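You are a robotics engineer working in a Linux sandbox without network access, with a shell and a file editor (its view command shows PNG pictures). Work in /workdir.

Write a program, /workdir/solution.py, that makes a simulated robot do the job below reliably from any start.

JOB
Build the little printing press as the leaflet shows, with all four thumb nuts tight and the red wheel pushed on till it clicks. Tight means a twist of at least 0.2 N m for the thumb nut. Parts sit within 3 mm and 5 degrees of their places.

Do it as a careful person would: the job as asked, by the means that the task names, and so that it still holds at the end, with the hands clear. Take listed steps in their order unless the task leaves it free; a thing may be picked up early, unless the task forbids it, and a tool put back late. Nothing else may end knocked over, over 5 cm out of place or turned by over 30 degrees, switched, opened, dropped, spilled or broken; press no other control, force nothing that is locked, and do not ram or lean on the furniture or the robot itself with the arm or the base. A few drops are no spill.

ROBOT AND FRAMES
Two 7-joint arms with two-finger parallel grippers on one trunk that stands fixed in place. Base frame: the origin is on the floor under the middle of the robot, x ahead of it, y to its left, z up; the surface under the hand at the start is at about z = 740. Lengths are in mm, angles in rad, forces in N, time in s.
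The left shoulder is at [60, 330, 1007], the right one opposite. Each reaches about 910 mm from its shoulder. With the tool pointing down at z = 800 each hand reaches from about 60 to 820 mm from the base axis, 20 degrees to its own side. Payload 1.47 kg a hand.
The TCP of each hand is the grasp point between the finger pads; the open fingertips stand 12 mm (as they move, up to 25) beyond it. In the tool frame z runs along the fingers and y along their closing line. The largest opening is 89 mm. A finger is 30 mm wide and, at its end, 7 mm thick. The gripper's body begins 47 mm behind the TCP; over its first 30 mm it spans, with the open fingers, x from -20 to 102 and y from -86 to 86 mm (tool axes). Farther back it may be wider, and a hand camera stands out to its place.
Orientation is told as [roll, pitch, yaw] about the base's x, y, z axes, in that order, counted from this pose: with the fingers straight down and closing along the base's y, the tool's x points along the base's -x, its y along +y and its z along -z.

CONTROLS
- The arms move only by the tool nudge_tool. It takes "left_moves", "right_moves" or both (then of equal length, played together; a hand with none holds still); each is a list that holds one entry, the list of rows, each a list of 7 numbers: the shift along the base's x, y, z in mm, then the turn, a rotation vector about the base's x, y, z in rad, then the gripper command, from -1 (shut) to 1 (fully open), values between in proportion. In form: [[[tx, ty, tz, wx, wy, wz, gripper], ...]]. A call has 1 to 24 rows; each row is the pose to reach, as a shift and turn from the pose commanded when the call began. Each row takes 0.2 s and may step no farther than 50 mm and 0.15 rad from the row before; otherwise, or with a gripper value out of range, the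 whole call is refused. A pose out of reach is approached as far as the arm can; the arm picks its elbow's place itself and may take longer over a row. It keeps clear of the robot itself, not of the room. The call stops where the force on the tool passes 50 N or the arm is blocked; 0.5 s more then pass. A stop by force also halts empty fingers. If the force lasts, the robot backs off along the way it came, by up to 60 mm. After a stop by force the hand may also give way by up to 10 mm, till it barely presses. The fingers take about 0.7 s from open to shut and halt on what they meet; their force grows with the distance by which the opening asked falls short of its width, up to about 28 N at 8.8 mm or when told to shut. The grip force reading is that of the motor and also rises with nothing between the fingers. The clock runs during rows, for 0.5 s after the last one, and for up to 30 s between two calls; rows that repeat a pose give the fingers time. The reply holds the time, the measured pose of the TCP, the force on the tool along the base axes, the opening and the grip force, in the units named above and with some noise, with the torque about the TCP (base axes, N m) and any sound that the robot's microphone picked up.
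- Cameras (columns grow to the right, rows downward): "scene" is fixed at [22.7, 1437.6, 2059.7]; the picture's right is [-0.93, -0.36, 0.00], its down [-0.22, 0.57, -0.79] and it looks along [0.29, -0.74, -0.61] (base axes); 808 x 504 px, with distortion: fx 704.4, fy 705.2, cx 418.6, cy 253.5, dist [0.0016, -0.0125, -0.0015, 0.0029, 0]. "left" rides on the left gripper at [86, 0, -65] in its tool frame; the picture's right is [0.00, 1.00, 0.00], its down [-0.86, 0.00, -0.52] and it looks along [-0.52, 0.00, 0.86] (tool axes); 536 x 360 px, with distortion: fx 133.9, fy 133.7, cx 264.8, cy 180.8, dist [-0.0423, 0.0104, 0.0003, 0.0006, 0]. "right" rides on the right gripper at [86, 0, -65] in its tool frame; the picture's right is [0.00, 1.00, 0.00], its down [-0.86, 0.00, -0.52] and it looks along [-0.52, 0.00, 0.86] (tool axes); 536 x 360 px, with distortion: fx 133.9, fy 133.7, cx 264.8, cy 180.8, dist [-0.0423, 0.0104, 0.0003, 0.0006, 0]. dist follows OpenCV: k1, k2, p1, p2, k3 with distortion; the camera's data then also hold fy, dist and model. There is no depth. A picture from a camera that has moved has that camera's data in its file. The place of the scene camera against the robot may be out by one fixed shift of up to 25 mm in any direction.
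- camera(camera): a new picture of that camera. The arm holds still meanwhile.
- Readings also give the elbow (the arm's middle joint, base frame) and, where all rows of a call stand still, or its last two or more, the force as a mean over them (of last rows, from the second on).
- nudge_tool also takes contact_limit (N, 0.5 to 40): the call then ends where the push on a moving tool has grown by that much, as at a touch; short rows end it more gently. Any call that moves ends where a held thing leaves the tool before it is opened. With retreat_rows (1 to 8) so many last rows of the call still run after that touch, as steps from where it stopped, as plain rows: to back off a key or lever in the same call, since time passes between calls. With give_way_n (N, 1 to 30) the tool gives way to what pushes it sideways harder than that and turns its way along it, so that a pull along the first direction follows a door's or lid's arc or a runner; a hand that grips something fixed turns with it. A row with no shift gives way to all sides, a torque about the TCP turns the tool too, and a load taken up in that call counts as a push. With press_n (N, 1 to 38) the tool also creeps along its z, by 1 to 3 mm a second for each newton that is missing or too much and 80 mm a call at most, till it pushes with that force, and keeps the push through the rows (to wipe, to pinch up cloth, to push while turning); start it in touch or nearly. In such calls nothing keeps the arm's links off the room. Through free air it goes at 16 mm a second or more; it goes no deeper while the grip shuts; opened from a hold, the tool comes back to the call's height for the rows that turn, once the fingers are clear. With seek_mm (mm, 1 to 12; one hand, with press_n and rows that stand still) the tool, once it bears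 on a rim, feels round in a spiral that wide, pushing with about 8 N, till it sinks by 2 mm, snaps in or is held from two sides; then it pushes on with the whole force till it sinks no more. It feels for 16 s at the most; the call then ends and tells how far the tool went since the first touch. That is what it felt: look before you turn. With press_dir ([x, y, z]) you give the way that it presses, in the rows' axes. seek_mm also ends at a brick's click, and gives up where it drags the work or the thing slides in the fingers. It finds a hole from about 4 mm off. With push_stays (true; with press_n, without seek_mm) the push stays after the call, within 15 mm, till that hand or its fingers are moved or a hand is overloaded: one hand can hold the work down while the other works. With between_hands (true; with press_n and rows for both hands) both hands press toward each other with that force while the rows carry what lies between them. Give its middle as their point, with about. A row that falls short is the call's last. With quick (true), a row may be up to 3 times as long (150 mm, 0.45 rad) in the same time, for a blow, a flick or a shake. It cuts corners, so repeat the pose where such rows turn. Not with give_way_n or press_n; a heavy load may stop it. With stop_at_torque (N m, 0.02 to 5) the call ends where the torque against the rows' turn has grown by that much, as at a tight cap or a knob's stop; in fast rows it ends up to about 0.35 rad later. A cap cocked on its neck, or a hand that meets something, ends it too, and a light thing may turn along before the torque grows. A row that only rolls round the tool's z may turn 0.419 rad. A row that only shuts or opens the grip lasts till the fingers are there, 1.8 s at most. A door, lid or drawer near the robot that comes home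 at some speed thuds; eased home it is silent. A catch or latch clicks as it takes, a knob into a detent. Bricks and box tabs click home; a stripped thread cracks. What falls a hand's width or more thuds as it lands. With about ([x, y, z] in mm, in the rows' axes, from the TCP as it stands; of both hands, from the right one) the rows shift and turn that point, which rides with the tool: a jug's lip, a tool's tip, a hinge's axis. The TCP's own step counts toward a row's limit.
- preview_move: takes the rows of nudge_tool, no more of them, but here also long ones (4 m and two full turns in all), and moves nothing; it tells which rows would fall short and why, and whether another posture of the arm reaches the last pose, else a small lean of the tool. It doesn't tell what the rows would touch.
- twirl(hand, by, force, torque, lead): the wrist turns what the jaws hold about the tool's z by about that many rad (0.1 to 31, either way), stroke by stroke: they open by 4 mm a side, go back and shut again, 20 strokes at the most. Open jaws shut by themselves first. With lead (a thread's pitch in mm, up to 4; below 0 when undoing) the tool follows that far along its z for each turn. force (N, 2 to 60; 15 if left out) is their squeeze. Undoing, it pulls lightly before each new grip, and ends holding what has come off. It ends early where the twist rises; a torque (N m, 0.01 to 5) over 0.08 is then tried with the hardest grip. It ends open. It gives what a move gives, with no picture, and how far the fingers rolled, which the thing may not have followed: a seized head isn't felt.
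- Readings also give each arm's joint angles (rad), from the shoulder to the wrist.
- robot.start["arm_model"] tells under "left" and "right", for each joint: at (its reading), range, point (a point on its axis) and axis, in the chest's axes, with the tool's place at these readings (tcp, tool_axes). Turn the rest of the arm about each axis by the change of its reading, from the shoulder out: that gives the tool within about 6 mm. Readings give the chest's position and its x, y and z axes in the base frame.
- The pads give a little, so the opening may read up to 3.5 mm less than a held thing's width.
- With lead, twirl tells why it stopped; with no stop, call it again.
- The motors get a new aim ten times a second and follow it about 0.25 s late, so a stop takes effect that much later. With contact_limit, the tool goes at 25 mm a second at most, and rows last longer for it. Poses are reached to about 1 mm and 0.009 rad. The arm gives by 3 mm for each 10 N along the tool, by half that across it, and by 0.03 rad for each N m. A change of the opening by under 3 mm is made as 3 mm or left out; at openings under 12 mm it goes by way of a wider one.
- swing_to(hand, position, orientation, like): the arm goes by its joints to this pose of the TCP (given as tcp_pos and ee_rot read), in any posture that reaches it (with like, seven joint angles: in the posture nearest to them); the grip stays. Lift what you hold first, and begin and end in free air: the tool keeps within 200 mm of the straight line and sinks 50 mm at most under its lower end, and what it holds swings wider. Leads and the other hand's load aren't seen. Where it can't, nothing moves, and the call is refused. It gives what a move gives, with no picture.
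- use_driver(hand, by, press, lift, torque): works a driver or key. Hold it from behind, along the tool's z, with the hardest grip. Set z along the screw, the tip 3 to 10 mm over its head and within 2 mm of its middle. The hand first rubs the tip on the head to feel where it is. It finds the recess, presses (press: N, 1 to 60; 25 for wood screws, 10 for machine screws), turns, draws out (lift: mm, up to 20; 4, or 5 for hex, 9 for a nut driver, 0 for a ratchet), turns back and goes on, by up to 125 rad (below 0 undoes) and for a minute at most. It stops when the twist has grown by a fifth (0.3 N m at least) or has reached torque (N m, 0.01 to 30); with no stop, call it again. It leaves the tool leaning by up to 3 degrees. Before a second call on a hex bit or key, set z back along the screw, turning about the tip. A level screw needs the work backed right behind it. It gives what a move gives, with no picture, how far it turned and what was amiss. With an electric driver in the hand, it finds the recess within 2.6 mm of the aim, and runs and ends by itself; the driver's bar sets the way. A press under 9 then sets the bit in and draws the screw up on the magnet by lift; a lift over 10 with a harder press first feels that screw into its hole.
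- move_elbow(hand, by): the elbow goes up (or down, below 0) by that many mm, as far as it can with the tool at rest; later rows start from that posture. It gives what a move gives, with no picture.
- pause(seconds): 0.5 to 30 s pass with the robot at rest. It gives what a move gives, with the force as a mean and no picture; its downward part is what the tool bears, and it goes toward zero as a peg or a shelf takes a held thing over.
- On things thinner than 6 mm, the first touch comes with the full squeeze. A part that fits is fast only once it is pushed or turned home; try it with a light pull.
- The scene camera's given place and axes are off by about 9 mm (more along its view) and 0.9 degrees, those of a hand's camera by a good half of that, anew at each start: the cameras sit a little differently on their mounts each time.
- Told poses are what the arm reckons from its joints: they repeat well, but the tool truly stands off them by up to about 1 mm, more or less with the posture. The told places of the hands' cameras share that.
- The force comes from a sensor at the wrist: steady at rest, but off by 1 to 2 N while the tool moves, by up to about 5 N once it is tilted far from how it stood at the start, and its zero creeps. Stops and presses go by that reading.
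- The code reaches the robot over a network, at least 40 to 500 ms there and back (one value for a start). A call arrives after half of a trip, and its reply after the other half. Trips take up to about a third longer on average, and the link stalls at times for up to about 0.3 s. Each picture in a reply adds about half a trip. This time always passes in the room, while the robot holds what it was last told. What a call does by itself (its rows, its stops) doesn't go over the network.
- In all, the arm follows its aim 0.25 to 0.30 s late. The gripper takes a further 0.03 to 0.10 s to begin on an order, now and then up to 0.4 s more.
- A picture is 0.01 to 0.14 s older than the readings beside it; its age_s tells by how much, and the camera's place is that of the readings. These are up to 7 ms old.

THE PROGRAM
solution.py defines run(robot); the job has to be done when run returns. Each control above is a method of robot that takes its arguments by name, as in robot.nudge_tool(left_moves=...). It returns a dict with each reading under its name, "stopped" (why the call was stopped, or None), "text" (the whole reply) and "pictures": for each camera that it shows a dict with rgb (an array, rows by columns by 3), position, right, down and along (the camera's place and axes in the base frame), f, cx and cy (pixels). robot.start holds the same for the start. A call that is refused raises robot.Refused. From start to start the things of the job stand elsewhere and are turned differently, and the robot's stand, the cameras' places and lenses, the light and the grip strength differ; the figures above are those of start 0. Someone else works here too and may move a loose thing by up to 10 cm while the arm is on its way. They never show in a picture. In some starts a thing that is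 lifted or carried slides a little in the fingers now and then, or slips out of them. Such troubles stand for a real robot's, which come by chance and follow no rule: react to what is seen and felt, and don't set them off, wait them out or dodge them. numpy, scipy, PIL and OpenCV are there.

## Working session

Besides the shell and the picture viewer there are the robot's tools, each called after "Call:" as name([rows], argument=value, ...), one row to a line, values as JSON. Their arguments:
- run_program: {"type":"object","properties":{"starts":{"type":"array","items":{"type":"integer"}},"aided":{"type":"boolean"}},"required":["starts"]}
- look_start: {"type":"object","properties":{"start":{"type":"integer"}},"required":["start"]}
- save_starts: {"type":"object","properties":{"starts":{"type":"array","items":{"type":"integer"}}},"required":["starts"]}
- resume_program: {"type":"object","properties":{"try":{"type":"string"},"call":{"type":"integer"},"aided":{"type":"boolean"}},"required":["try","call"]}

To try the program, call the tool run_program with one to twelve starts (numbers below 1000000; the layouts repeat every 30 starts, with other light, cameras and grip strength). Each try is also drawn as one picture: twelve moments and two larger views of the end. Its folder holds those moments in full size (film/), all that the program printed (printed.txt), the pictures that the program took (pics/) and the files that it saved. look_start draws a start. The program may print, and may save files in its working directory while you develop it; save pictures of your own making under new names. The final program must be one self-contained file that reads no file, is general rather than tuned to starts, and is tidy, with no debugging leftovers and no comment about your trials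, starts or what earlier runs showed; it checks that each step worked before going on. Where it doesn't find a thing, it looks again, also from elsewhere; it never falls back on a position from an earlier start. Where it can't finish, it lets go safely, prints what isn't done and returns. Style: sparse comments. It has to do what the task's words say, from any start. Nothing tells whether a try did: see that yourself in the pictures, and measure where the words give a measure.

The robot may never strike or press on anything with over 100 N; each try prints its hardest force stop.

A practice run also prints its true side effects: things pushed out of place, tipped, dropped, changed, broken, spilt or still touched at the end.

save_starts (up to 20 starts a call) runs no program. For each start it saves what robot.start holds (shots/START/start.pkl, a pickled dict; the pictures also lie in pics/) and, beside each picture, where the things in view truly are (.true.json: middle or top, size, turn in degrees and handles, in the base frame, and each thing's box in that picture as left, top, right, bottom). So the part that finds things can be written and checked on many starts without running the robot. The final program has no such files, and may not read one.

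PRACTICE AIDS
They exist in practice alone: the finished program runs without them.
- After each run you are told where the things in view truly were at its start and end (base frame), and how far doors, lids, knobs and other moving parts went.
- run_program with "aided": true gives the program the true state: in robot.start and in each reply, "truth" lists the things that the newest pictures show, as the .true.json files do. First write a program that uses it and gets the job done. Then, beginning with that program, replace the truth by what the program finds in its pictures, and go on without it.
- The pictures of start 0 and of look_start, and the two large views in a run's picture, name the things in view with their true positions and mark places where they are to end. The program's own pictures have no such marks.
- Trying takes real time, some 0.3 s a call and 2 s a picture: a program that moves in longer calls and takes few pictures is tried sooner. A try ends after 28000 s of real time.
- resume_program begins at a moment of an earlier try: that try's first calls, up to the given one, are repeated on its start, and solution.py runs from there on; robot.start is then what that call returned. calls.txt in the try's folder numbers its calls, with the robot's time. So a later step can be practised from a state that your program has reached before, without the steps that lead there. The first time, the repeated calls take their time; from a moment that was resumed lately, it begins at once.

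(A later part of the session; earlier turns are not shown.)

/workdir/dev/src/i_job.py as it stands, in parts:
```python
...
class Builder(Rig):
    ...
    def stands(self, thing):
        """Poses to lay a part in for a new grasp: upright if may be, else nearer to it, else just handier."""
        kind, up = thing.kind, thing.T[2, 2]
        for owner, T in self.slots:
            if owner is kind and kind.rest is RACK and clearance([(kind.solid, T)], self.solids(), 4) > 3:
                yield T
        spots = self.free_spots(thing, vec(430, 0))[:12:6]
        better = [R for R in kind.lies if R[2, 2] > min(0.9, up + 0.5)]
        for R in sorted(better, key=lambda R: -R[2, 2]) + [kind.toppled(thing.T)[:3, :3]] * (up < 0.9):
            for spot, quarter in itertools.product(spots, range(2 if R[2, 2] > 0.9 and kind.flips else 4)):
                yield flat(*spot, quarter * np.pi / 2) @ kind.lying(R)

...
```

```bash
cd /workdir/dev; export OMP_NUM_THREADS=1 OPENBLAS_NUM_THREADS=1
cat > ed.py <<'E'
def sub(p,*pairs):
    p='/workdir/dev/'+p; s=open(p).read()
    for a,b in pairs:
        assert s.count(a)==1,(p,a,s.count(a)); s=s.replace(a,b)
    open(p,'w').write(s)
def swap(p,a,b,new):
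    p='/workdir/dev/'+p; s=open(p).read(); i=s.index(a); j=s.index(b,i) if b else len(s); open(p,'w').write(s[:i]+new+s[j:])
E
sed -i 's/\]\] \* (up < 0.9):/]] * int(up < 0.9):/' src/i_job.py
(timeout 500 python t_chain.py 0 4 "bronze bearing,white bearing,thumb nut,bridge" > o0.txt 2>&1 & timeout 500 python t_chain.py 1 4 "wheel,guide roller,top roller,drive roller,bed" > o1.txt 2>&1; wait); cat o0.txt o1.txt
```

```text
0 bro1:FAIL[ 151. -115.]/0 bro2:M/2 bro3:sM/2 whi1:sM/3 whi2:M/1 whi3:sM/3 thu1:M/5 thu2:M/5 thu3:sssss/261 bri1:FAIL[-181. -204.]/0 bri2:FAIL[-108. -332.]/0 bri3:sssss/15
1 whe0:M/0 whe1:M/0 whe2:sM/2 whe3:M/0 whe4:sM/1 gui0:M/1 top0:M/2 dri0:M/1 bed0:M/0
5 whe0:M/0 whe1:M/0 whe2:sM/1 whe3:M/0 whe4:sM/1 gui0:FAIL[180. 307.]/1 top0:M/1 dri0:M/1 bed0:M/0
9 whe0:M/1 whe1:M/0 whe2:sM/1 whe3:M/0 whe4:sM/1 gui0:M/2 top0:M/2 dri0:M/1 bed0:M/0
13 whe0:M/0 whe1:M/0 whe2:sM/1 whe3:M/0 whe4:sM/1 gui0:M/1 top0:M/1 dri0:M/1 bed0:M/0
17 whe0:M/0 whe1:FAIL[299. 281.]/0 whe2:sM/1 whe3:M/0 whe4:sM/2 gui0:M/2 top0:M/1 dri0:M/1 bed0:M/0
21 whe0:M/1 whe1:M/0 whe2:sM/1 whe3:M/0 whe4:sM/2 gui0:M/1 top0:M/1 dri0:M/1 bed0:M/0
25 whe0:M/1 whe1:FAIL[130.  28.]/0 whe2:sM/1 whe3:M/0 whe4:sM/1 gui0:M/2 top0:M/1 dri0:M/1 bed0:M/0
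29 whe0:M/0 whe1:M/0 whe2:sM/2 whe3:M/0 whe4:sM/1 gui0:M/1 top0:M/2 dri0:M/1 bed0:M/0
```

```bash
cd /workdir/dev; ls; wc -l src/*; cat build.py; cat ed.py
```

```text
b1.py
b2.py
base.py
build.py
bundle.py
cal.pkl
cal2_0.pkl
cal2_1.pkl
col.pkl
dv.py
e1.py
ed.py
feat.pkl
feat2.pkl
find0.pkl
find1.pkl
fitdev.py
frame0.pkl
frames_coarse.pkl
geo.py
lab0.pkl
lab1.pkl
labs
m_frame.py
m_frames.py
m_grip.py
m_parts.py
m_wheel.py
mont.py
o0.txt
o1.txt
shots.py
src
src_old1
src_old2
src_old3
state_239.pkl
sub.py
summ.py
t1.py
t2.py
t3.py
t4.py
t5.py
t_a.py
t_cal.py
t_cal2.py
t_chain.py
t_clear.py
t_col.py
t_dbg.py
t_drop.py
t_feas.py
t_feas2.py
t_feat.py
t_feat2.py
t_find.py
t_find2.py
t_fr.py
t_hid.py
t_ik.py
t_lab.py
t_lab2.py
t_lay.py
t_leaf.py
t_model.py
t_plan.py
t_plot.py
t_rest.py
t_sup.py
t_v.py
t_why.py
t_z.py
train.py
train2.py
truthworld.py
u1.py
u2.py
u3.py
v1.py
v2.py
v3.py
x1.py
x2.py
x3.py
x4.py
x5.py
x6.py
x_drop.py
x_prec.py
x_survey.py
x_survey2.py
xlib.py
xlog.py
   80 src/a_math.py
   86 src/b_solid.py
  183 src/c_parts.py
  199 src/d_arm.py
   28 src/e0_colours.py
  203 src/e_eye.py
  167 src/f_find.py
  110 src/g_plan.py
  161 src/h_rig.py
  514 src/i_job.py
 1731 total
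import sys,glob
parts=[f for f in sorted(glob.glob('/workdir/dev/src/*.py'))]
extra=sys.argv[1:]
txt=''.join(open(f).read() for f in parts)+''.join('\n\n'+open('/workdir/dev/'+f).read() for f in extra)
open('/workdir/solution.py','w').write(txt)
compile(txt,'solution.py','exec'); print(len(txt.splitlines()),'lines')
def sub(p,*pairs):
    p='/workdir/dev/'+p; s=open(p).read()
    for a,b in pairs:
        assert s.count(a)==1,(p,a,s.count(a)); s=s.replace(a,b)
    open(p,'w').write(s)
def swap(p,a,b,new):
    p='/workdir/dev/'+p; s=open(p).read(); i=s.index(a); j=s.index(b,i) if b else len(s); open(p,'w').write(s[:i]+new+s[j:])
```

```bash
cd /workdir/dev; cat src/a_math.py src/b_solid.py
```

```text
"""Builds the proof press: bearings, rollers, bed, bridges, thumb nuts and hand wheel."""
import functools
import itertools

import cv2
import numpy as np
from scipy.spatial.transform import Rotation

EX, EY, EZ = np.eye(3)
DOWN = np.diag([-1.0, 1.0, -1.0])
TABLE = 740.0
HANDS = ("left", "right")
OPEN = 88.8
REACH = 643.0
HOVER = 55.0
PITCH = 1.0
STEP = 2 * np.pi / 45
PINE = (0.2, -0.36)


def vec(*a):
    return np.array(a, float)


def unit(v):
    return v / np.maximum(np.linalg.norm(v, axis=-1, keepdims=True), 1e-12)


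def rot(v):
    return cv2.Rodrigues(np.asarray(v, float))[0]


def rotvec(R):
    return Rotation.from_matrix(R).as_rotvec()


def wrap(a, period=2 * np.pi):
    return (a + period / 2) % period - period / 2


def pose(p=(0, 0, 0), R=np.eye(3)):
    T = np.eye(4)
    T[:3, :3], T[:3, 3] = R, p
    return T


def flat(x, y, z, yaw=0.0):
    return pose((x, y, z), rot(EZ * yaw))


def inv(T):
    return pose(-T[:3, :3].T @ T[:3, 3], T[:3, :3].T)


def apply(T, P):
    return np.asarray(P, float) @ T[:3, :3].T + T[:3, 3]


def twist(d):
    return pose(d[:3], rot(d[3:]))


def shifted(T, d):
    return pose(T[:3, 3] + d, T[:3, :3])


def nudged(T, d, about):
    """T shifted by d[:3] and turned by d[3:] about one of its points, in the base's axes."""
    R = rot(d[3:]) @ T[:3, :3]
    return pose(apply(T, about) + d[:3] - R @ about, R)


def heading(T):
    return float(np.arctan2(T[1, 0], T[0, 0]))


def apart(A, B):
    return float(np.linalg.norm(A[:3, 3] - B[:3, 3])), float(np.linalg.norm(rotvec(A[:3, :3] @ B[:3, :3].T)))


# ---------------------------------------------------------------- shapes

def prism(outline, axis, lo, hi, stuff):
    """A convex outline in the two other axes, drawn out along `axis`."""
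    outline = np.array(outline, float)
    return np.array([np.insert(outline, axis, v, axis=1) for v in (lo, hi)]), stuff


def box(x, y, z, stuff):
    return prism([(x[0], y[0]), (x[1], y[0]), (x[1], y[1]), (x[0], y[1])], 2, *z, stuff)


def rod(radius, axis, lo, hi, stuff, at=(0, 0), sides=24):
    a = np.arange(sides) * 2 * np.pi / sides
    return prism(np.c_[np.cos(a), np.sin(a)] * radius + at, axis, lo, hi, stuff)


class Solid:
    """A union of convex pieces, with sample points along their edges."""

    def __init__(self, pieces, step=2.0):
        self.pieces = pieces
        self.stuff = np.array([stuff for _, stuff in pieces] + [""])
        self.corners = np.concatenate([rings.reshape(-1, 3) for rings, _ in pieces])
        self.low, self.high = self.corners.min(0), self.corners.max(0)
        self.middle = (self.low + self.high) / 2
        self.radius = np.linalg.norm(self.corners - self.middle, axis=1).max()
        normals, levels, edges, self.first, corner, face = [], [], [], [], 0, 0
        for (a, b), _ in pieces:
            n, i = len(a), np.arange(len(a))
            j = np.roll(i, -1)
            N = unit(np.vstack([np.cross(a[j] - a, b - a), np.cross(a[1] - a[0], a[2] - a[0]),
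                                np.cross(b[1] - b[0], b[2] - b[0])]))
            on = np.vstack([a, a[0], b[0]])
            N *= np.sign(np.sum(N * (on - (a.mean(0) + b.mean(0)) / 2), 1))[:, None]
            normals.append(N)
            levels.append(np.sum(N * on, 1))
            edges.append(np.vstack([np.c_[i, j, i, 0 * i + n], np.c_[i + n, j + n, i, 0 * i + n + 1],
                                    np.c_[j, j + n, i, j]]) + (corner, corner, face, face))
            self.first.append(face)
            corner, face = corner + 2 * n, face + n + 2
        self.normals, self.levels, edges = np.vstack(normals), np.concatenate(levels), np.vstack(edges)
        count = np.linalg.norm(self.corners[edges[:, 0]] - self.corners[edges[:, 1]], axis=1) // step + 1
        share = np.concatenate([(np.arange(c) + 0.5) / c for c in count])[:, None]
        edges = np.repeat(edges, count.astype(int), 0)
        a, b = self.corners[edges[:, 0]], self.corners[edges[:, 1]]
        points = a + (b - a) * share
        bare = self.distances(points) > -0.05
        self.points, self.tangents, self.flanks = points[bare], unit(b - a)[bare], self.normals[edges[bare, 2:]]
        self.probes = np.vstack([self.corners, self.points[::2]])

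    def cast(self, origin, rays):
        """Range, piece and face normal at the first hit of each ray."""
        slope = (rays @ self.normals.T).astype(np.float32)
        slope[np.abs(slope) < 1e-7] = 1e-7
        t = (self.levels - self.normals @ origin).astype(np.float32) / slope
        entering = np.where(slope < 0, t, -np.inf)
        near = np.maximum.reduceat(entering, self.first, axis=1)
        far = np.minimum.reduceat(np.where(slope > 0, t, np.inf), self.first, axis=1)
        near[(near >= far) | (near <= 0)] = np.inf
        piece, reach = near.argmin(1), near.min(1)
        face = (entering == reach[:, None]).argmax(1)
        return reach, np.where(np.isfinite(reach), piece, -1), self.normals[face]

    def distances(self, P):
        """A lower bound of each point's distance, negative inside."""
        return np.maximum.reduceat(P @ self.normals.T - self.levels, self.first, axis=1).min(1)

    def distance(self, P, cap):
        return self.distances(P[np.all((P > self.low - cap) & (P < self.high + cap), 1)]).min(initial=cap)


def clearance(movers, obstacles, cap):
    """The least distance, up to `cap`, between two lists of (solid, pose)."""
    least = cap
    for A, TA in movers:
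        lowest = apply(TA, A.corners)[:, 2].min()
        least = min(least, lowest - TABLE)
        for B, TB in obstacles:
            if np.linalg.norm(apply(TA, A.middle) - apply(TB, B.middle)) < A.radius + B.radius + cap \
                    and lowest < apply(TB, B.corners)[:, 2].max() + cap:
                M = inv(TB) @ TA
                least = min(least, B.distance(apply(M, A.probes), cap), A.distance(apply(inv(M), B.probes), cap))
    return least
```

```bash
cd /workdir/dev; cat src/c_parts.py
```

```text
# ---------------------------------------------------------------- the gripper and the kit

def fingertip(gap):
    return np.sqrt(55 ** 2 - (gap / 2 - 9) ** 2) - 29.9


@functools.lru_cache(None)
def gripper(gap):
    g, t = gap / 2, fingertip(gap)
    pieces = [prism([(-20, -47), (30, -47), (38, -90), (38, -170), (-38, -170), (-38, -100)], 1, -50, 50, "hand"),
              box((-55, -30), (-18, 18), (-113, -77), "hand"),
              rod(48, 2, -280, -165, "hand", sides=8)]
    for s in (-1, 1):
        finger = [(g, t), (g + 7, t), (g + 32, t - 58), (g + 32, t - 66), (g + 20, t - 66), (g, t - 42)]
        links = [(g + 5, t - 44), (g + 30, t - 54), (g + 42, t - 70), (g + 42, t - 80), (45, -100), (14, -76)]
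        pieces += [prism(np.array(finger) * (s, 1), 0, -15, 15, "hand"),
                   prism(np.array(links) * (s, 1), 0, -17, 17, "hand")]
    camera = [box((76, 110), (-16, 16), (-98, -55), "hand"),
              prism([(30, -110), (80, -78), (92, -95), (30, -130)], 1, -14, 14, "hand")]
    return Solid(pieces + camera, 4.0), Solid(pieces[:1] + pieces[3:], 50.0)


def frame_pieces():
    half = [[(10.4, 50), (54, 50), (54, 128), (13.4, 128), (10.4, 123)],
            [(53, 50), (75.6, 50), (75.6, 84), (72.6, 88), (53, 88)],
            [(74, 50), (86, 50), (86, 69), (74, 69)],
            [(84.4, 50), (104, 50), (104, 88), (87.4, 88), (84.4, 84)]]
    pieces = [box((-72, 72), (-125, 125), (0, 39), "wood")]
    for x in (-60, 60):
        pieces.append(box((x - 6, x + 6), (-104, 104), (38, 51), "green"))
        for s in (-1, 1):
            pieces += [prism(np.array(o) * (s, 1), 0, x - 6, x + 6, "green") for o in half]
            pieces.append(rod(3, 2, 127, 151, "steel", (x, s * 42), 12))
    return pieces


def bearing_pieces(floor, leg, stuff):
    """An H in plan; `leg` is the outline of one side of its U, without the flanges' outer edge."""
    half, top = leg[0][0], leg[-1][1]
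    pieces = [box((-9.4, 9.4), (-half, half), floor, stuff)]
    for s in (-1, 1):
        pieces.append(prism(np.array(leg + [(10, top), (10, 0)]) * (s, 1), 0, -6.4, 6.4, stuff))
        for x in ((-9.4, -6.4), (6.4, 9.4)):
            pieces.append(prism(np.array(leg + [(15, top), (15, 0)]) * (s, 1), 0, *x, stuff))
    return pieces


def roller_pieces(radius, length, stuff, thick, end=-70.5):
    return [rod(thick, 0, end, 70.5, "steel", sides=12), rod(radius, 0, -length, length, stuff, sides=32)]


def wheel_pieces():
    a = np.arange(31) * np.pi / 15
    u = np.c_[np.cos(a), np.sin(a)]
    pieces = [rod(11.5, 0, -9, 11.5, "red"), rod(9.3, 0, -11, -8, "cap", sides=16)]
    return pieces + [prism([p * 43, p * 52, q * 52, q * 43], 0, -5.6, 5.6, "red") for p, q in zip(u, u[1:])]


FRAME = Solid(frame_pieces())
BACKDROP = Solid([prism([(203, 0), (400, 0), (400, 340), (295, 340)], 1, -295, 205, "paper"),
                  box((270, 450), (-720, -460), (0, 120), "tins"), box((200, 350), (440, 620), (0, 20), "paper")], 12.0)
RACK = Solid([box((-41, 41), (-45, 45), (0, 11), "wood")], 5.0)
BED_REST = Solid([box((-66, 66), (-50, 50), (0, 16), "wood")], 5.0)
WHEEL_REST = Solid([box((-23, 23), (-46, 46), (0, 30), "wood")], 5.0)


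ALL_ROUND = range(-180, 180, 5)
ROUGH = 2.0


class Kind:
    """How a sort of part looks, lies, may be pinched and goes into the frame.

    It comes to its seat against `way`, from `rise` off; it may be let go up to `drop` before it gets there,
    and is then still `short` of home. `play` is how far off it may be set in, along one or two axes."""

    def __init__(self, name, pieces, stuff, seats, rise, play, pinches, spin=None, flips=True, way=EZ, drop=2, short=0,
                 rest=None, shelf=0, tips=(), knob=None):
        self.name, self.solid, self.stuff, self.seats, self.rise = name, Solid(pieces), stuff, seats, rise
        self.spin, self.flips, self.way, self.drop, self.short, self.knob = spin, flips, way, drop, short, knob
        self.rest, self.shelf, self.lies = rest, shelf, np.array([rot(np.radians(tip)) for tip in [(0, 0, 0), *tips]])
        self.width = min((self.solid.high - self.solid.low)[:2])
        spins = [np.eye(3)] if spin is None else [rot(spin * a) for a in np.radians(range(0, 360, 6))]
        self.turns = np.array([pose(R=rot(EZ * a) @ R) for a in (0, np.pi)[:1 + flips] for R in spins])
        if len(play) == 1:
            self.offsets = [play[0] * k * s for k in range(1, 5) for s in (1, -1)]
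        else:
            self.offsets = [k * (play[0] * np.cos(a) + play[1] * np.sin(a))
                            for k in (1, 2) for a in np.arange(6 * k) * np.pi / 3 / k]
        self.grasps = [grasp for grasps in pinches for grasp in grasps]
        self.holds, self.widths, self.penalties = map(np.array, zip(*self.grasps))

    @functools.lru_cache(None)
    def fits(self, g):
        """Whether the part clears the hand in this grasp, but for the pads."""
        G, width, _ = self.grasps[g]
        hand = gripper(round(width + 4))[0]
        return min(hand.distance(apply(inv(G), self.solid.probes), 1), self.solid.distance(apply(G, hand.probes), 1)) > 0.1

    def lying(self, R, shelf=0):
        return pose(vec(0, 0, TABLE + shelf - (self.solid.corners @ R[2]).min()) - R @ self.solid.middle * (1, 1, 0), R)

    def like(self, T, other):
        """Of the poses that look the same as T, the nearest to the other."""
        return max(T @ self.turns, key=lambda M: np.sum(M[:3, :3] * other[:3, :3]))

    def toppled(self, T):
        """T turned the shortest way into one in which the part can lie."""
        ups = (self.lies @ self.turns[:, None, :3, :3])[..., 2, :].reshape(-1, 3)
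        up = T[:3, :3] @ ups[(ups @ T[2, :3]).argmax()]
        return nudged(T, np.r_[0, 0, 0, unit(np.cross(up, EZ)) * np.arccos(min(up[2], 1))], self.solid.middle)


def pinch(centre, close, width, sinks, angles=range(-60, 61, 5), aside=0, corner=0, penalty=0):
    """Grasps that close on a part along `close`, lean about that line and sink past `centre`.

    With `corner`, leaning fingers may also stand that far aside, so that their low corner is at the part."""
    for angle, (rank, sink), cornered in itertools.product(np.radians(angles), enumerate(sinks), range(1 + bool(corner))):
        z = rot(close * angle) @ -EZ
        x = np.cross(close, z)
        if not cornered or 0.1 < abs(x[2]) < 0.85 and z[2] < 0:
            tcp = centre + (aside + cornered * corner * np.sign(x[2])) * x + (sink - fingertip(width)) * z
            for sign in (1, -1):
                yield pose(tcp, np.c_[sign * x, sign * close, z]), width, penalty + 0.05 * rank + 0.25 * cornered


def level(degrees):
    return rot(EZ * np.radians(degrees)) @ EX


def bearing_pinches(z):
    return [pinch((0, 0, z), EX, 18.7, (4, 2, 0, -2, -4), ALL_ROUND),
            pinch((0, 0, z), EY, 30, (6, 4, 1), ALL_ROUND, corner=9, penalty=0.5)] \
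        + [pinch((0, 0, z), level(a), 34.5, (4, 1), corner=5, penalty=ROUGH) for a in (44, 58, 72, 108, 122, 136)]


def roller(name, radius, pieces, stuff, seats, rise, flips=True, more=()):
    pinches = [pinch((0, 0, 0), EY, 2 * radius, (0.3 * radius + 0.8, 0.25 * radius), corner=8), *more]
    return Kind(name, pieces, stuff, seats, rise, [EX], pinches, EX, flips, rest=RACK, shelf=8)


TIPPED = [(0, 90, 0), (90, 0, 0), (180, 0, 0)]
BRONZE = Kind("bronze bearing", bearing_pieces((0, 7.7), [(5.1, 0), (5.1, 16.3), (8.2, 20)], "bronze"), "bronze",
              [(60, 0, 51), (-60, 0, 51)], 83, [0.6 * EX], bearing_pinches(10), drop=66, tips=TIPPED)
DRIVE = roller("drive roller", 18, roller_pieces(18, 49.5, "steel", 5, -99) + [rod(9, 0, -79, -73, "steel", sides=12)],
               "steel", [(0, 0, 64)], 86, flips=False)
GUIDE = roller("guide roller", 9, roller_pieces(9, 52.3, "orange", 4), "orange", [(0, 80, 73), (0, -80, 73)], 28,
               more=[pinch((44, 0, 0), EY, 18, (7, 4), range(30, 61, 5), corner=10, penalty=2 * ROUGH)])
BED = Kind("bed", [box((-53, 53), (-110, 110), (0, 6), "brown")]
           + [box((-40, 40), (y - 5.7, y + 5.7), (6, 22), "steel") for y in (-104, 104)], "brown",
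           [(0, 0, 82)], 78, [EX], [pinch((0, 104, 14), EY, 12, (5.5, 3.5, 1.5, -1))], rest=BED_REST, shelf=16)
TOP = roller("top roller", 20, roller_pieces(20, 49.5, "rubber", 4.6), "rubber", [(0, 0, 108)], 45)
WHITE = Kind("white bearing", bearing_pieces((13.2, 26), [(5.6, 0), (5.6, 26)], "white"), "white",
             [(60, 0, 100), (-60, 0, 100)], 34, [0.6 * EX], bearing_pinches(18), drop=22, tips=TIPPED, knob=(0, 0, 26))
BRIDGE = Kind("bridge", [box((-10, 10), (-54, 54), (0, 8), "black"), rod(6.6, 2, 7, 25.7, "steel", sides=16)]
              + [rod(4.1, 2, 7, 8.02, "hole", (0, y), 12) for y in (-42, 42)], "black",
              [(60, 0, 128), (-60, 0, 128)], 29, [1.3 * EX, 1.3 * EY],
              [pinch((0, 0, 4), EX, 20, (2, 0.5, -1), ALL_ROUND, corner=10), pinch((0, 0, 17), EY, 13.4, (6, 3), ALL_ROUND, penalty=0.7)]
              + [pinch((0, 0, 17), level(a), 13.4, (5, 2), corner=8, penalty=ROUGH) for a in range(0, 180, 15)],
              drop=8, tips=[(0, 90, 0), (0, 101, 0), (159, 0, 0)])
NUT = Kind("thumb nut", [rod(12.3, 2, 5, 15, "yellow"), rod(7.5, 2, 0, 6, "yellow"), rod(3.1, 2, -0.02, 15.02, "hole", sides=12)],
           "yellow", [(x, y, 136) for x in (60, -60) for y in (42, -42)], 15, [1.1 * EX, 1.1 * EY],
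           [pinch((0, 0, 10), EY, 24.8, (7, 5, 3, 1), ALL_ROUND, corner=8)], EZ, False, short=6, tips=[(0, 44, 0), (0, 90, 0), (180, 0, 0)])
WHEEL = Kind("wheel", wheel_pieces(), "red", [(-90, 0, 64)], 24, [1.2 * EY, 1.2 * EZ],
             [pinch((-4, 0, -0.7), EY, 22.6, (0,), range(-80, -24, 5), 15),
              pinch((-4, 0, -0.7), EY, 22.6, (0,), range(-20, -9, 5), 15, penalty=0.6),
              pinch((4, 0, -0.7), EY, 22.6, (0,), range(25, 81, 5), -15, penalty=ROUGH),
              pinch((0, 0, 47.5), EX, 11.2, (7, 4), range(-20, 21, 5), penalty=0.5)], EX, False, -EX, drop=8, short=3,
             rest=WHEEL_REST, shelf=6, tips=[(0, a, 0) for a in (90, -90, 66, -66)], knob=(-11, 0, 0))
KINDS = (BRONZE, DRIVE, GUIDE, BED, TOP, WHITE, BRIDGE, NUT, WHEEL)
BOLD_FIRST = (WHEEL, BED, TOP, GUIDE, DRIVE, BRIDGE, WHITE, NUT, BRONZE)


class Thing:
    def __init__(self, kind, T):
        self.kind, self.solid, self.T = kind, kind.solid, T
        self.seat = self.hold = self.width = self.origin = None

    @property
    def middle(self):
        return apply(self.T, self.solid.middle)
```

```bash
cd /workdir/dev; cat src/d_arm.py; cat src/g_plan.py
```

```text
# ---------------------------------------------------------------- arms

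class Trouble(Exception):
    """A step did not go as planned."""


class Stuck(Exception):
    """The job can't go on."""


def stance(T):
    """A tool pose as position, lean (a level rotation vector) and yaw."""
    axis = np.cross(-EZ, T[:3, 2])
    lean = unit(axis) * np.arctan2(np.linalg.norm(axis), -T[2, 2])
    return np.r_[T[:3, 3], lean[:2], heading(rot(-lean) @ T[:3, :3] @ DOWN)]


def tool_pose(s):
    return pose(s[:3], rot((s[3], s[4], 0)) @ rot(EZ * s[5]) @ DOWN)


def spread(way, pace):
    """Poses along straight legs between stances, each leg eased in and out."""
    poses = []
    for a, b in zip(way, way[1:]):
        d = b - a
        size = max(np.linalg.norm(d[:3]) / 48, (np.linalg.norm(d[3:5]) + abs(d[5])) / 0.145) / pace
        if size > 1e-3:
            steps = np.ones(int(size) + 2 if size > 0.3 else 1)
            steps[[0, -1]] = 0.5
            poses += [tool_pose(a + d * s) for s in np.cumsum(steps) / steps.sum()]
    return poses


class Arm:
    def __init__(self, rig, hand):
        self.rig, self.hand = rig, hand
        model, chest = rig.reading["arm_model"][hand], vec(*rig.reading["chest position"])
        self.zero, self.limits = np.array(model["at"]), np.array(model["range"])
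        self.pivots, self.axes = np.array(model["point"]) + chest, unit(np.array(model["axis"]))
        self.tool = pose(np.array(model["tcp"]) + chest, np.array(model["tool_axes"]).T)
        self.shoulder = self.pivots[0]
        self.side = np.sign(self.shoulder[1])
        self.asked, self.load, self.mount = OPEN, None, np.eye(4)

    def get(self, name):
        return np.array(self.rig.reading[f"{self.hand}_{name}"], float)

    @property
    def T(self):
        return pose(self.get("tcp_pos"), Rotation.from_euler("xyz", self.get("ee_rot")).as_matrix() @ DOWN)

    @property
    def q(self):
        return self.get("joint angles")

    @property
    def gap(self):
        return float(np.clip(self.get("finger_gap"), 0, OPEN))

    @property
    def force(self):
        return self.get("force")

    def chain(self, q):
        R, t, axes, pivots = np.eye(3), np.zeros(3), [], []
        for axis, pivot, angle in zip(self.axes, self.pivots, q - self.zero):
            axes.append(R @ axis)
            pivots.append(R @ pivot + t)
            turn = rot(axis * angle)
            t, R = t + R @ (pivot - turn @ pivot), R @ turn
        return pose(t, R) @ self.tool, np.array(axes), np.array(pivots)

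    def stretch(self, T):
        """How far the wrist would be from the shoulder."""
        back = T[..., :3, 3] - 246.8 * T[..., :3, 2] - self.shoulder
        along = np.sum(back * T[..., :3, 2], -1)
        return np.hypot(along, np.sqrt(np.maximum(np.sum(back ** 2, -1) - along ** 2, 0)) - 76)

    def solve(self, q, T, free=1.0):
        """The least joint motion that brings the tool to T, as the robot would make it."""
        scale = vec(1e-3, 1e-3, 1e-3, 0.3, 0.3, 0.3)
        for _ in range(10):
            now, axes, pivots = self.chain(q)
            error = np.r_[T[:3, 3] - now[:3, 3], cv2.Rodrigues(T[:3, :3] @ now[:3, :3].T)[0][:, 0]] * scale
            if np.abs(error).max() < 5e-4:
                return q, np.linspace(pivots[4], pivots[3], 10)
            J = np.vstack([np.cross(axes, now[:3, 3] - pivots).T, axes.T]) * scale[:, None] * free
            q = q + J.T @ np.linalg.solve(J @ J.T + 1e-5 * np.eye(6), error)
        return q, None

    def follow(self, q, poses, obstacles=()):
        """The joint angles after these poses, or None if the arm can't follow them."""
        low, high = np.minimum(self.limits[:, 0] + 0.07, self.q - 0.1), np.maximum(self.limits[:, 1] - 0.07, self.q + 0.1)
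        for T in poses:
            q, forearm = self.solve(q, T)
            if forearm is None or np.any(q < low) or np.any(q > high) \
                    or not 250 < np.linalg.norm(forearm[0] - self.shoulder) < REACH + 3:
                return None
            lowest = forearm[:, 2].min() - TABLE
            if lowest < 80 or lowest < 300 and any(B.distance(apply(inv(TB), forearm), 80) < 70 for B, TB in obstacles):
                return None
        return q

    def upright(self, T, obstacles=()):
        """Joint angles for this pose with the elbow on top, or None."""
        s = stance(T)
        q = vec(np.arctan2(s[1] - self.shoulder[1], s[0] - self.shoulder[0]), 0.2, 0, 1.6, 0, 1.0, 0)
        seed, axes, _ = self.chain(q)
        q[6] = np.sign(axes[6, 2]) * wrap(s[5] - stance(seed)[5])
        a = stance(self.chain(q)[0])
        s[5] = a[5] + wrap(s[5] - a[5])
        for share in (0.35, 0.7, 1.0):
            q, _ = self.solve(q, tool_pose(a + (s - a) * share), vec(1, 1, 0, 1, 1, 1, 1))
        q[6] = wrap(q[6])
        return self.follow(q, [T], obstacles)

    def raised(self, s, height):
        s = np.r_[s[:2], max(height, s[2]), s[3:]]
        for _ in range(40):
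            if self.stretch(tool_pose(s)) <= REACH:
                break
            s[:2] -= 5 * unit(s[:2] - self.shoulder[:2])
        return s

    def route(self, here, q, goal, body, obstacles):
        """Poses that take `body` (solids riding on the tool) clear of everything to `goal`, and the joints there."""
        def room(T):
            return clearance([(S, T @ M) for S, M in body], obstacles, 14)

        a, b = stance(here), stance(goal)
        turn = wrap(b[5] - a[5])
        ends = [(here[:3, 3], room(here) - 1.5), (goal[:3, 3], max(room(goal), 1) - 1.5)]
        for b[5] in (a[5] + turn, a[5] + turn - np.copysign(2 * np.pi, turn)):
            for rise in (None, 0, 30, 60, 100, 150, 210):
                height = max(a[2], b[2]) + (rise or 0)
                way = [a, b] if rise is None else [a, self.raised(a, height), self.raised(b, height), b]
                if all(room(T) >= min([12] + [r + 0.2 * max(0, np.linalg.norm(T[:2, 3] - p[:2]) - 8) for p, r in ends])
                       for T in spread(way, 0.35)):
                    poses = spread(way, 0.7 if len(body) > 1 else 1.0)
                    after = self.follow(q, poses, obstacles)
                    if after is not None:
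                        return poses, after
                    if rise:
                        break
        return None

    def send(self, poses, gaps=None, **mode):
        """Runs rows through these poses; False if they were cut short."""
        origin, done = self.T, 0
        gaps = np.broadcast_to(self.asked if gaps is None else gaps, len(poses))
        while done < len(poses):
            rows = []
            for T, gap in zip(poses[done:done + 24], gaps[done:]):
                turn = rotvec(T[:3, :3] @ origin[:3, :3].T)
                if np.linalg.norm(turn) > 2.6:
                    break
                rows.append(np.r_[T[:3, 3] - origin[:3, 3], turn, np.clip(2 * gap / OPEN - 1, -1, 1)].tolist())
            done += len(rows)
            origin, self.asked = poses[done - 1], float(gaps[done - 1])
            reply = self.rig.call("nudge_tool", **{f"{self.hand}_moves": [rows]}, **mode)
            self.check_load()
            if reply["stopped"] or "out of reach" in reply["text"]:
                return False
        return True

    def check_load(self):
        if self.load and abs(self.gap - self.load.width) > 3:
            raise Trouble(f"the {self.load.kind.name} slipped")

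    def line(self, *goals, pace=0.6, hold=1, gap=None, **mode):
        way = np.array([stance(T) for T in (self.T, *goals)])
        way[:, 5] = np.unwrap(way[:, 5])
        return self.send(spread(way, pace) + [goals[-1]] * hold, gap, **mode)

    def creep(self, goal, limit=4):
        """Goes slowly towards `goal` till something is touched; tells how far it stays off."""
        self.line(goal, pace=0.06, contact_limit=limit)
        return apart(self.T, goal)[0]

    def back(self, by):
        """Draws the tool back along the fingers, as far as the arm reaches."""
        self.line(tool_pose(self.raised(stance(self.T @ flat(0, 0, -by)), 0)), hold=0)

    def jaws(self, gap):
        self.load = None
        self.send([self.T], gap)

    def swing(self, T):
        """Goes to T by the joints, ending with the elbow on top; False if the robot finds no way."""
        try:
            self.rig.call("swing_to", hand=self.hand, position=T[:3, 3].tolist(), like=self.upright(T).tolist(),
                          orientation=Rotation.from_matrix(T[:3, :3] @ DOWN).as_euler("xyz").tolist())
        except Trouble:
            return False
        self.check_load()
        return True


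# ---------------------------------------------------------------- choosing grasps

def over(kind, tool, height):
    """The tool on its way down to a part, which stays midway between the fingers; the wheel's rim needs a slanting way."""
    return shifted(tool, height * (-tool[:3, 2] if kind is WHEEL else unit(EZ - tool[2, 1] * tool[:3, 1])))


def blocked(tools, gap, obstacles):
    """Which of these tool poses put a corner of the hand into the table or an obstacle."""
    corners = gripper(round(gap))[0].corners
    P = np.einsum("nij,kj->nki", tools[:, :3, :3], corners[corners[:, 2] > -115]) + tools[:, None, :3, 3]
    hit = P[..., 2] < TABLE + 1.4
    for B, TB in obstacles:
        if len(P) and np.linalg.norm(tools[0, :3, 3] - apply(TB, B.middle)) < B.radius + 230:
            Q = apply(inv(TB), P)
            near = np.all((Q > B.low) & (Q < B.high), -1) & ~hit.any(1)[:, None]
            hit[near] = B.distances(Q[near]) < 1.4
    return hit.any(1)


class Stop:
    """All ways for one arm to stand at a part, to take it or to leave it; checked as they are asked for."""

    def __init__(self, arm, thing, T, obstacles, rise=None, way=EZ, drop=0):
        self.arm, self.thing, self.obstacles, self.rise, self.way, self.drop = arm, thing, obstacles, rise, way, drop
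        self.kind = kind = thing.kind
        self.parts = T @ kind.turns
        self.tools = tools = self.parts @ kind.holds[:, None]
        lifted = tools.copy()
        lifted[..., :3, 3] += way * (rise or HOVER)
        stretch = np.maximum(arm.stretch(tools), arm.stretch(lifted))
        lean = np.arccos(np.clip(-tools[..., 2, 2], -1, 1))
        inward = np.sum(tools[..., :2, 0] * unit(arm.shoulder[:2] - tools[..., :2, 3]), -1)
        self.cost = lean ** 2 + 0.3 * lean + 0.01 * np.maximum(stretch - REACH + 20, 0) + 2 * np.maximum(inward - 0.9, 0)
        self.cost[(stretch > REACH) | (lean > 1.15) | (kind.penalties[:, None] >= ROUGH) & (drop > 0)] = np.inf
        for width in set(kind.widths):
            g, v = np.nonzero(np.isfinite(self.cost) & (kind.widths[:, None] == width))
            hit = blocked(tools[g, v] + pose(way * drop) - np.eye(4), width + 9, obstacles)
            self.cost[g[hit], v[hit]] = np.inf
        self.checked, self.detail = np.zeros(self.cost.shape, bool), np.zeros(self.cost.shape)

    def check(self, g, v):
        """Checks one way; like ways that aren't checked yet then count as less hopeful."""
        if not self.kind.fits(g):
            self.cost[g] = np.inf
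            return 0
        tool, width = self.tools[g, v], self.kind.grasps[g][1]
        extra, detail = (self.leaving if self.rise else self.taking)(tool, width)
        unlike = np.abs(self.tools - tool)
        turn, same = unlike[..., :3, :3].max((2, 3)), ~self.checked & (unlike.max((2, 3)) < 1e-3)
        self.cost[same] += extra
        self.checked[same], self.detail[same] = True, detail
        self.cost[~self.checked] += 0.002 + 0.3 * min(extra, 0.3) * np.exp(-(turn[~self.checked] / 0.2) ** 2)
        return 1

    def room(self, gap, *tools):
        least = 5.0
        for T in tools:
            if least > 1.4:
                least = min(least, clearance([(gripper(round(gap))[0], T)], self.obstacles, 5))
        return least

    def taking(self, tool, width):
        room = self.room(width, tool, shifted(tool, 15 * EZ))
        for spare in (24, 16, 10) if room > 1.4 and self.arm.stretch(over(self.kind, tool, HOVER)) < REACH else ():
            wide = self.room(width + spare, *(over(self.kind, tool, d) for d in (0, 20, 38, HOVER)))
            if wide > (3.5 if spare > 10 else 2):
                if self.arm.upright(tool, self.obstacles) is not None:
                    return 0.01 * (24 - spare) + 0.04 * (10 - room - wide), width + spare
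                break
        return np.inf, 0

    def leaving(self, seated, width):
        drops = [d for d in (0, 2, 4, 6, 8, 10, 12, 14, 16, 19, 22, 28, 36, 46, 56, 66) if d <= self.drop]
        if self.room(width + 9, shifted(seated, self.way * self.drop)) > 1.4:
            for drop in drops:
                tool = shifted(seated, self.way * drop)
                room = self.room(width + 9, tool, tool @ flat(0, 0, -18))
                if room > (2.4 if drop < self.drop else 1.4):
                    room = min(room, self.room(width, *(shifted(seated, self.way * h) for h in np.linspace(drop, self.rise, 3))))
                    if room > 1.4 and self.arm.upright(tool, self.obstacles) is not None:
                        return 0.02 * drop + 0.04 * (5 - room), drop
        return np.inf, 0


class Plan:
    def __init__(self, source, target, g, v, w):
        self.source, self.arm, self.grasp, (self.hold, self.width, _) = source, source.arm, g, source.kind.grasps[g]
        self.thing, self.turn, self.gap = source.thing, source.kind.turns[v], source.detail[g, v]
        self.goal, self.drop, self.rise, self.way = target.parts[w], target.detail[g, w], target.rise, target.way


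def best_plan(pairs, patience=600):
    """A cheap grasp that works at both stops of one of these pairs, or None."""
    while patience > 0:
        totals = np.array([a.cost.min(1) + b.cost.min(1) + a.kind.penalties for a, b in pairs])
        if not np.isfinite(totals.min()):
            break
        k, g = np.unravel_index(totals.argmin(), totals.shape)
        a, b = pairs[k]
        v, w = a.cost[g].argmin(), b.cost[g].argmin()
        if not a.checked[g, v]:
            patience -= a.check(g, v)
        elif not b.checked[g, w]:
            patience -= b.check(g, w)
        else:
            return Plan(a, b, g, v, w)
    return None
```

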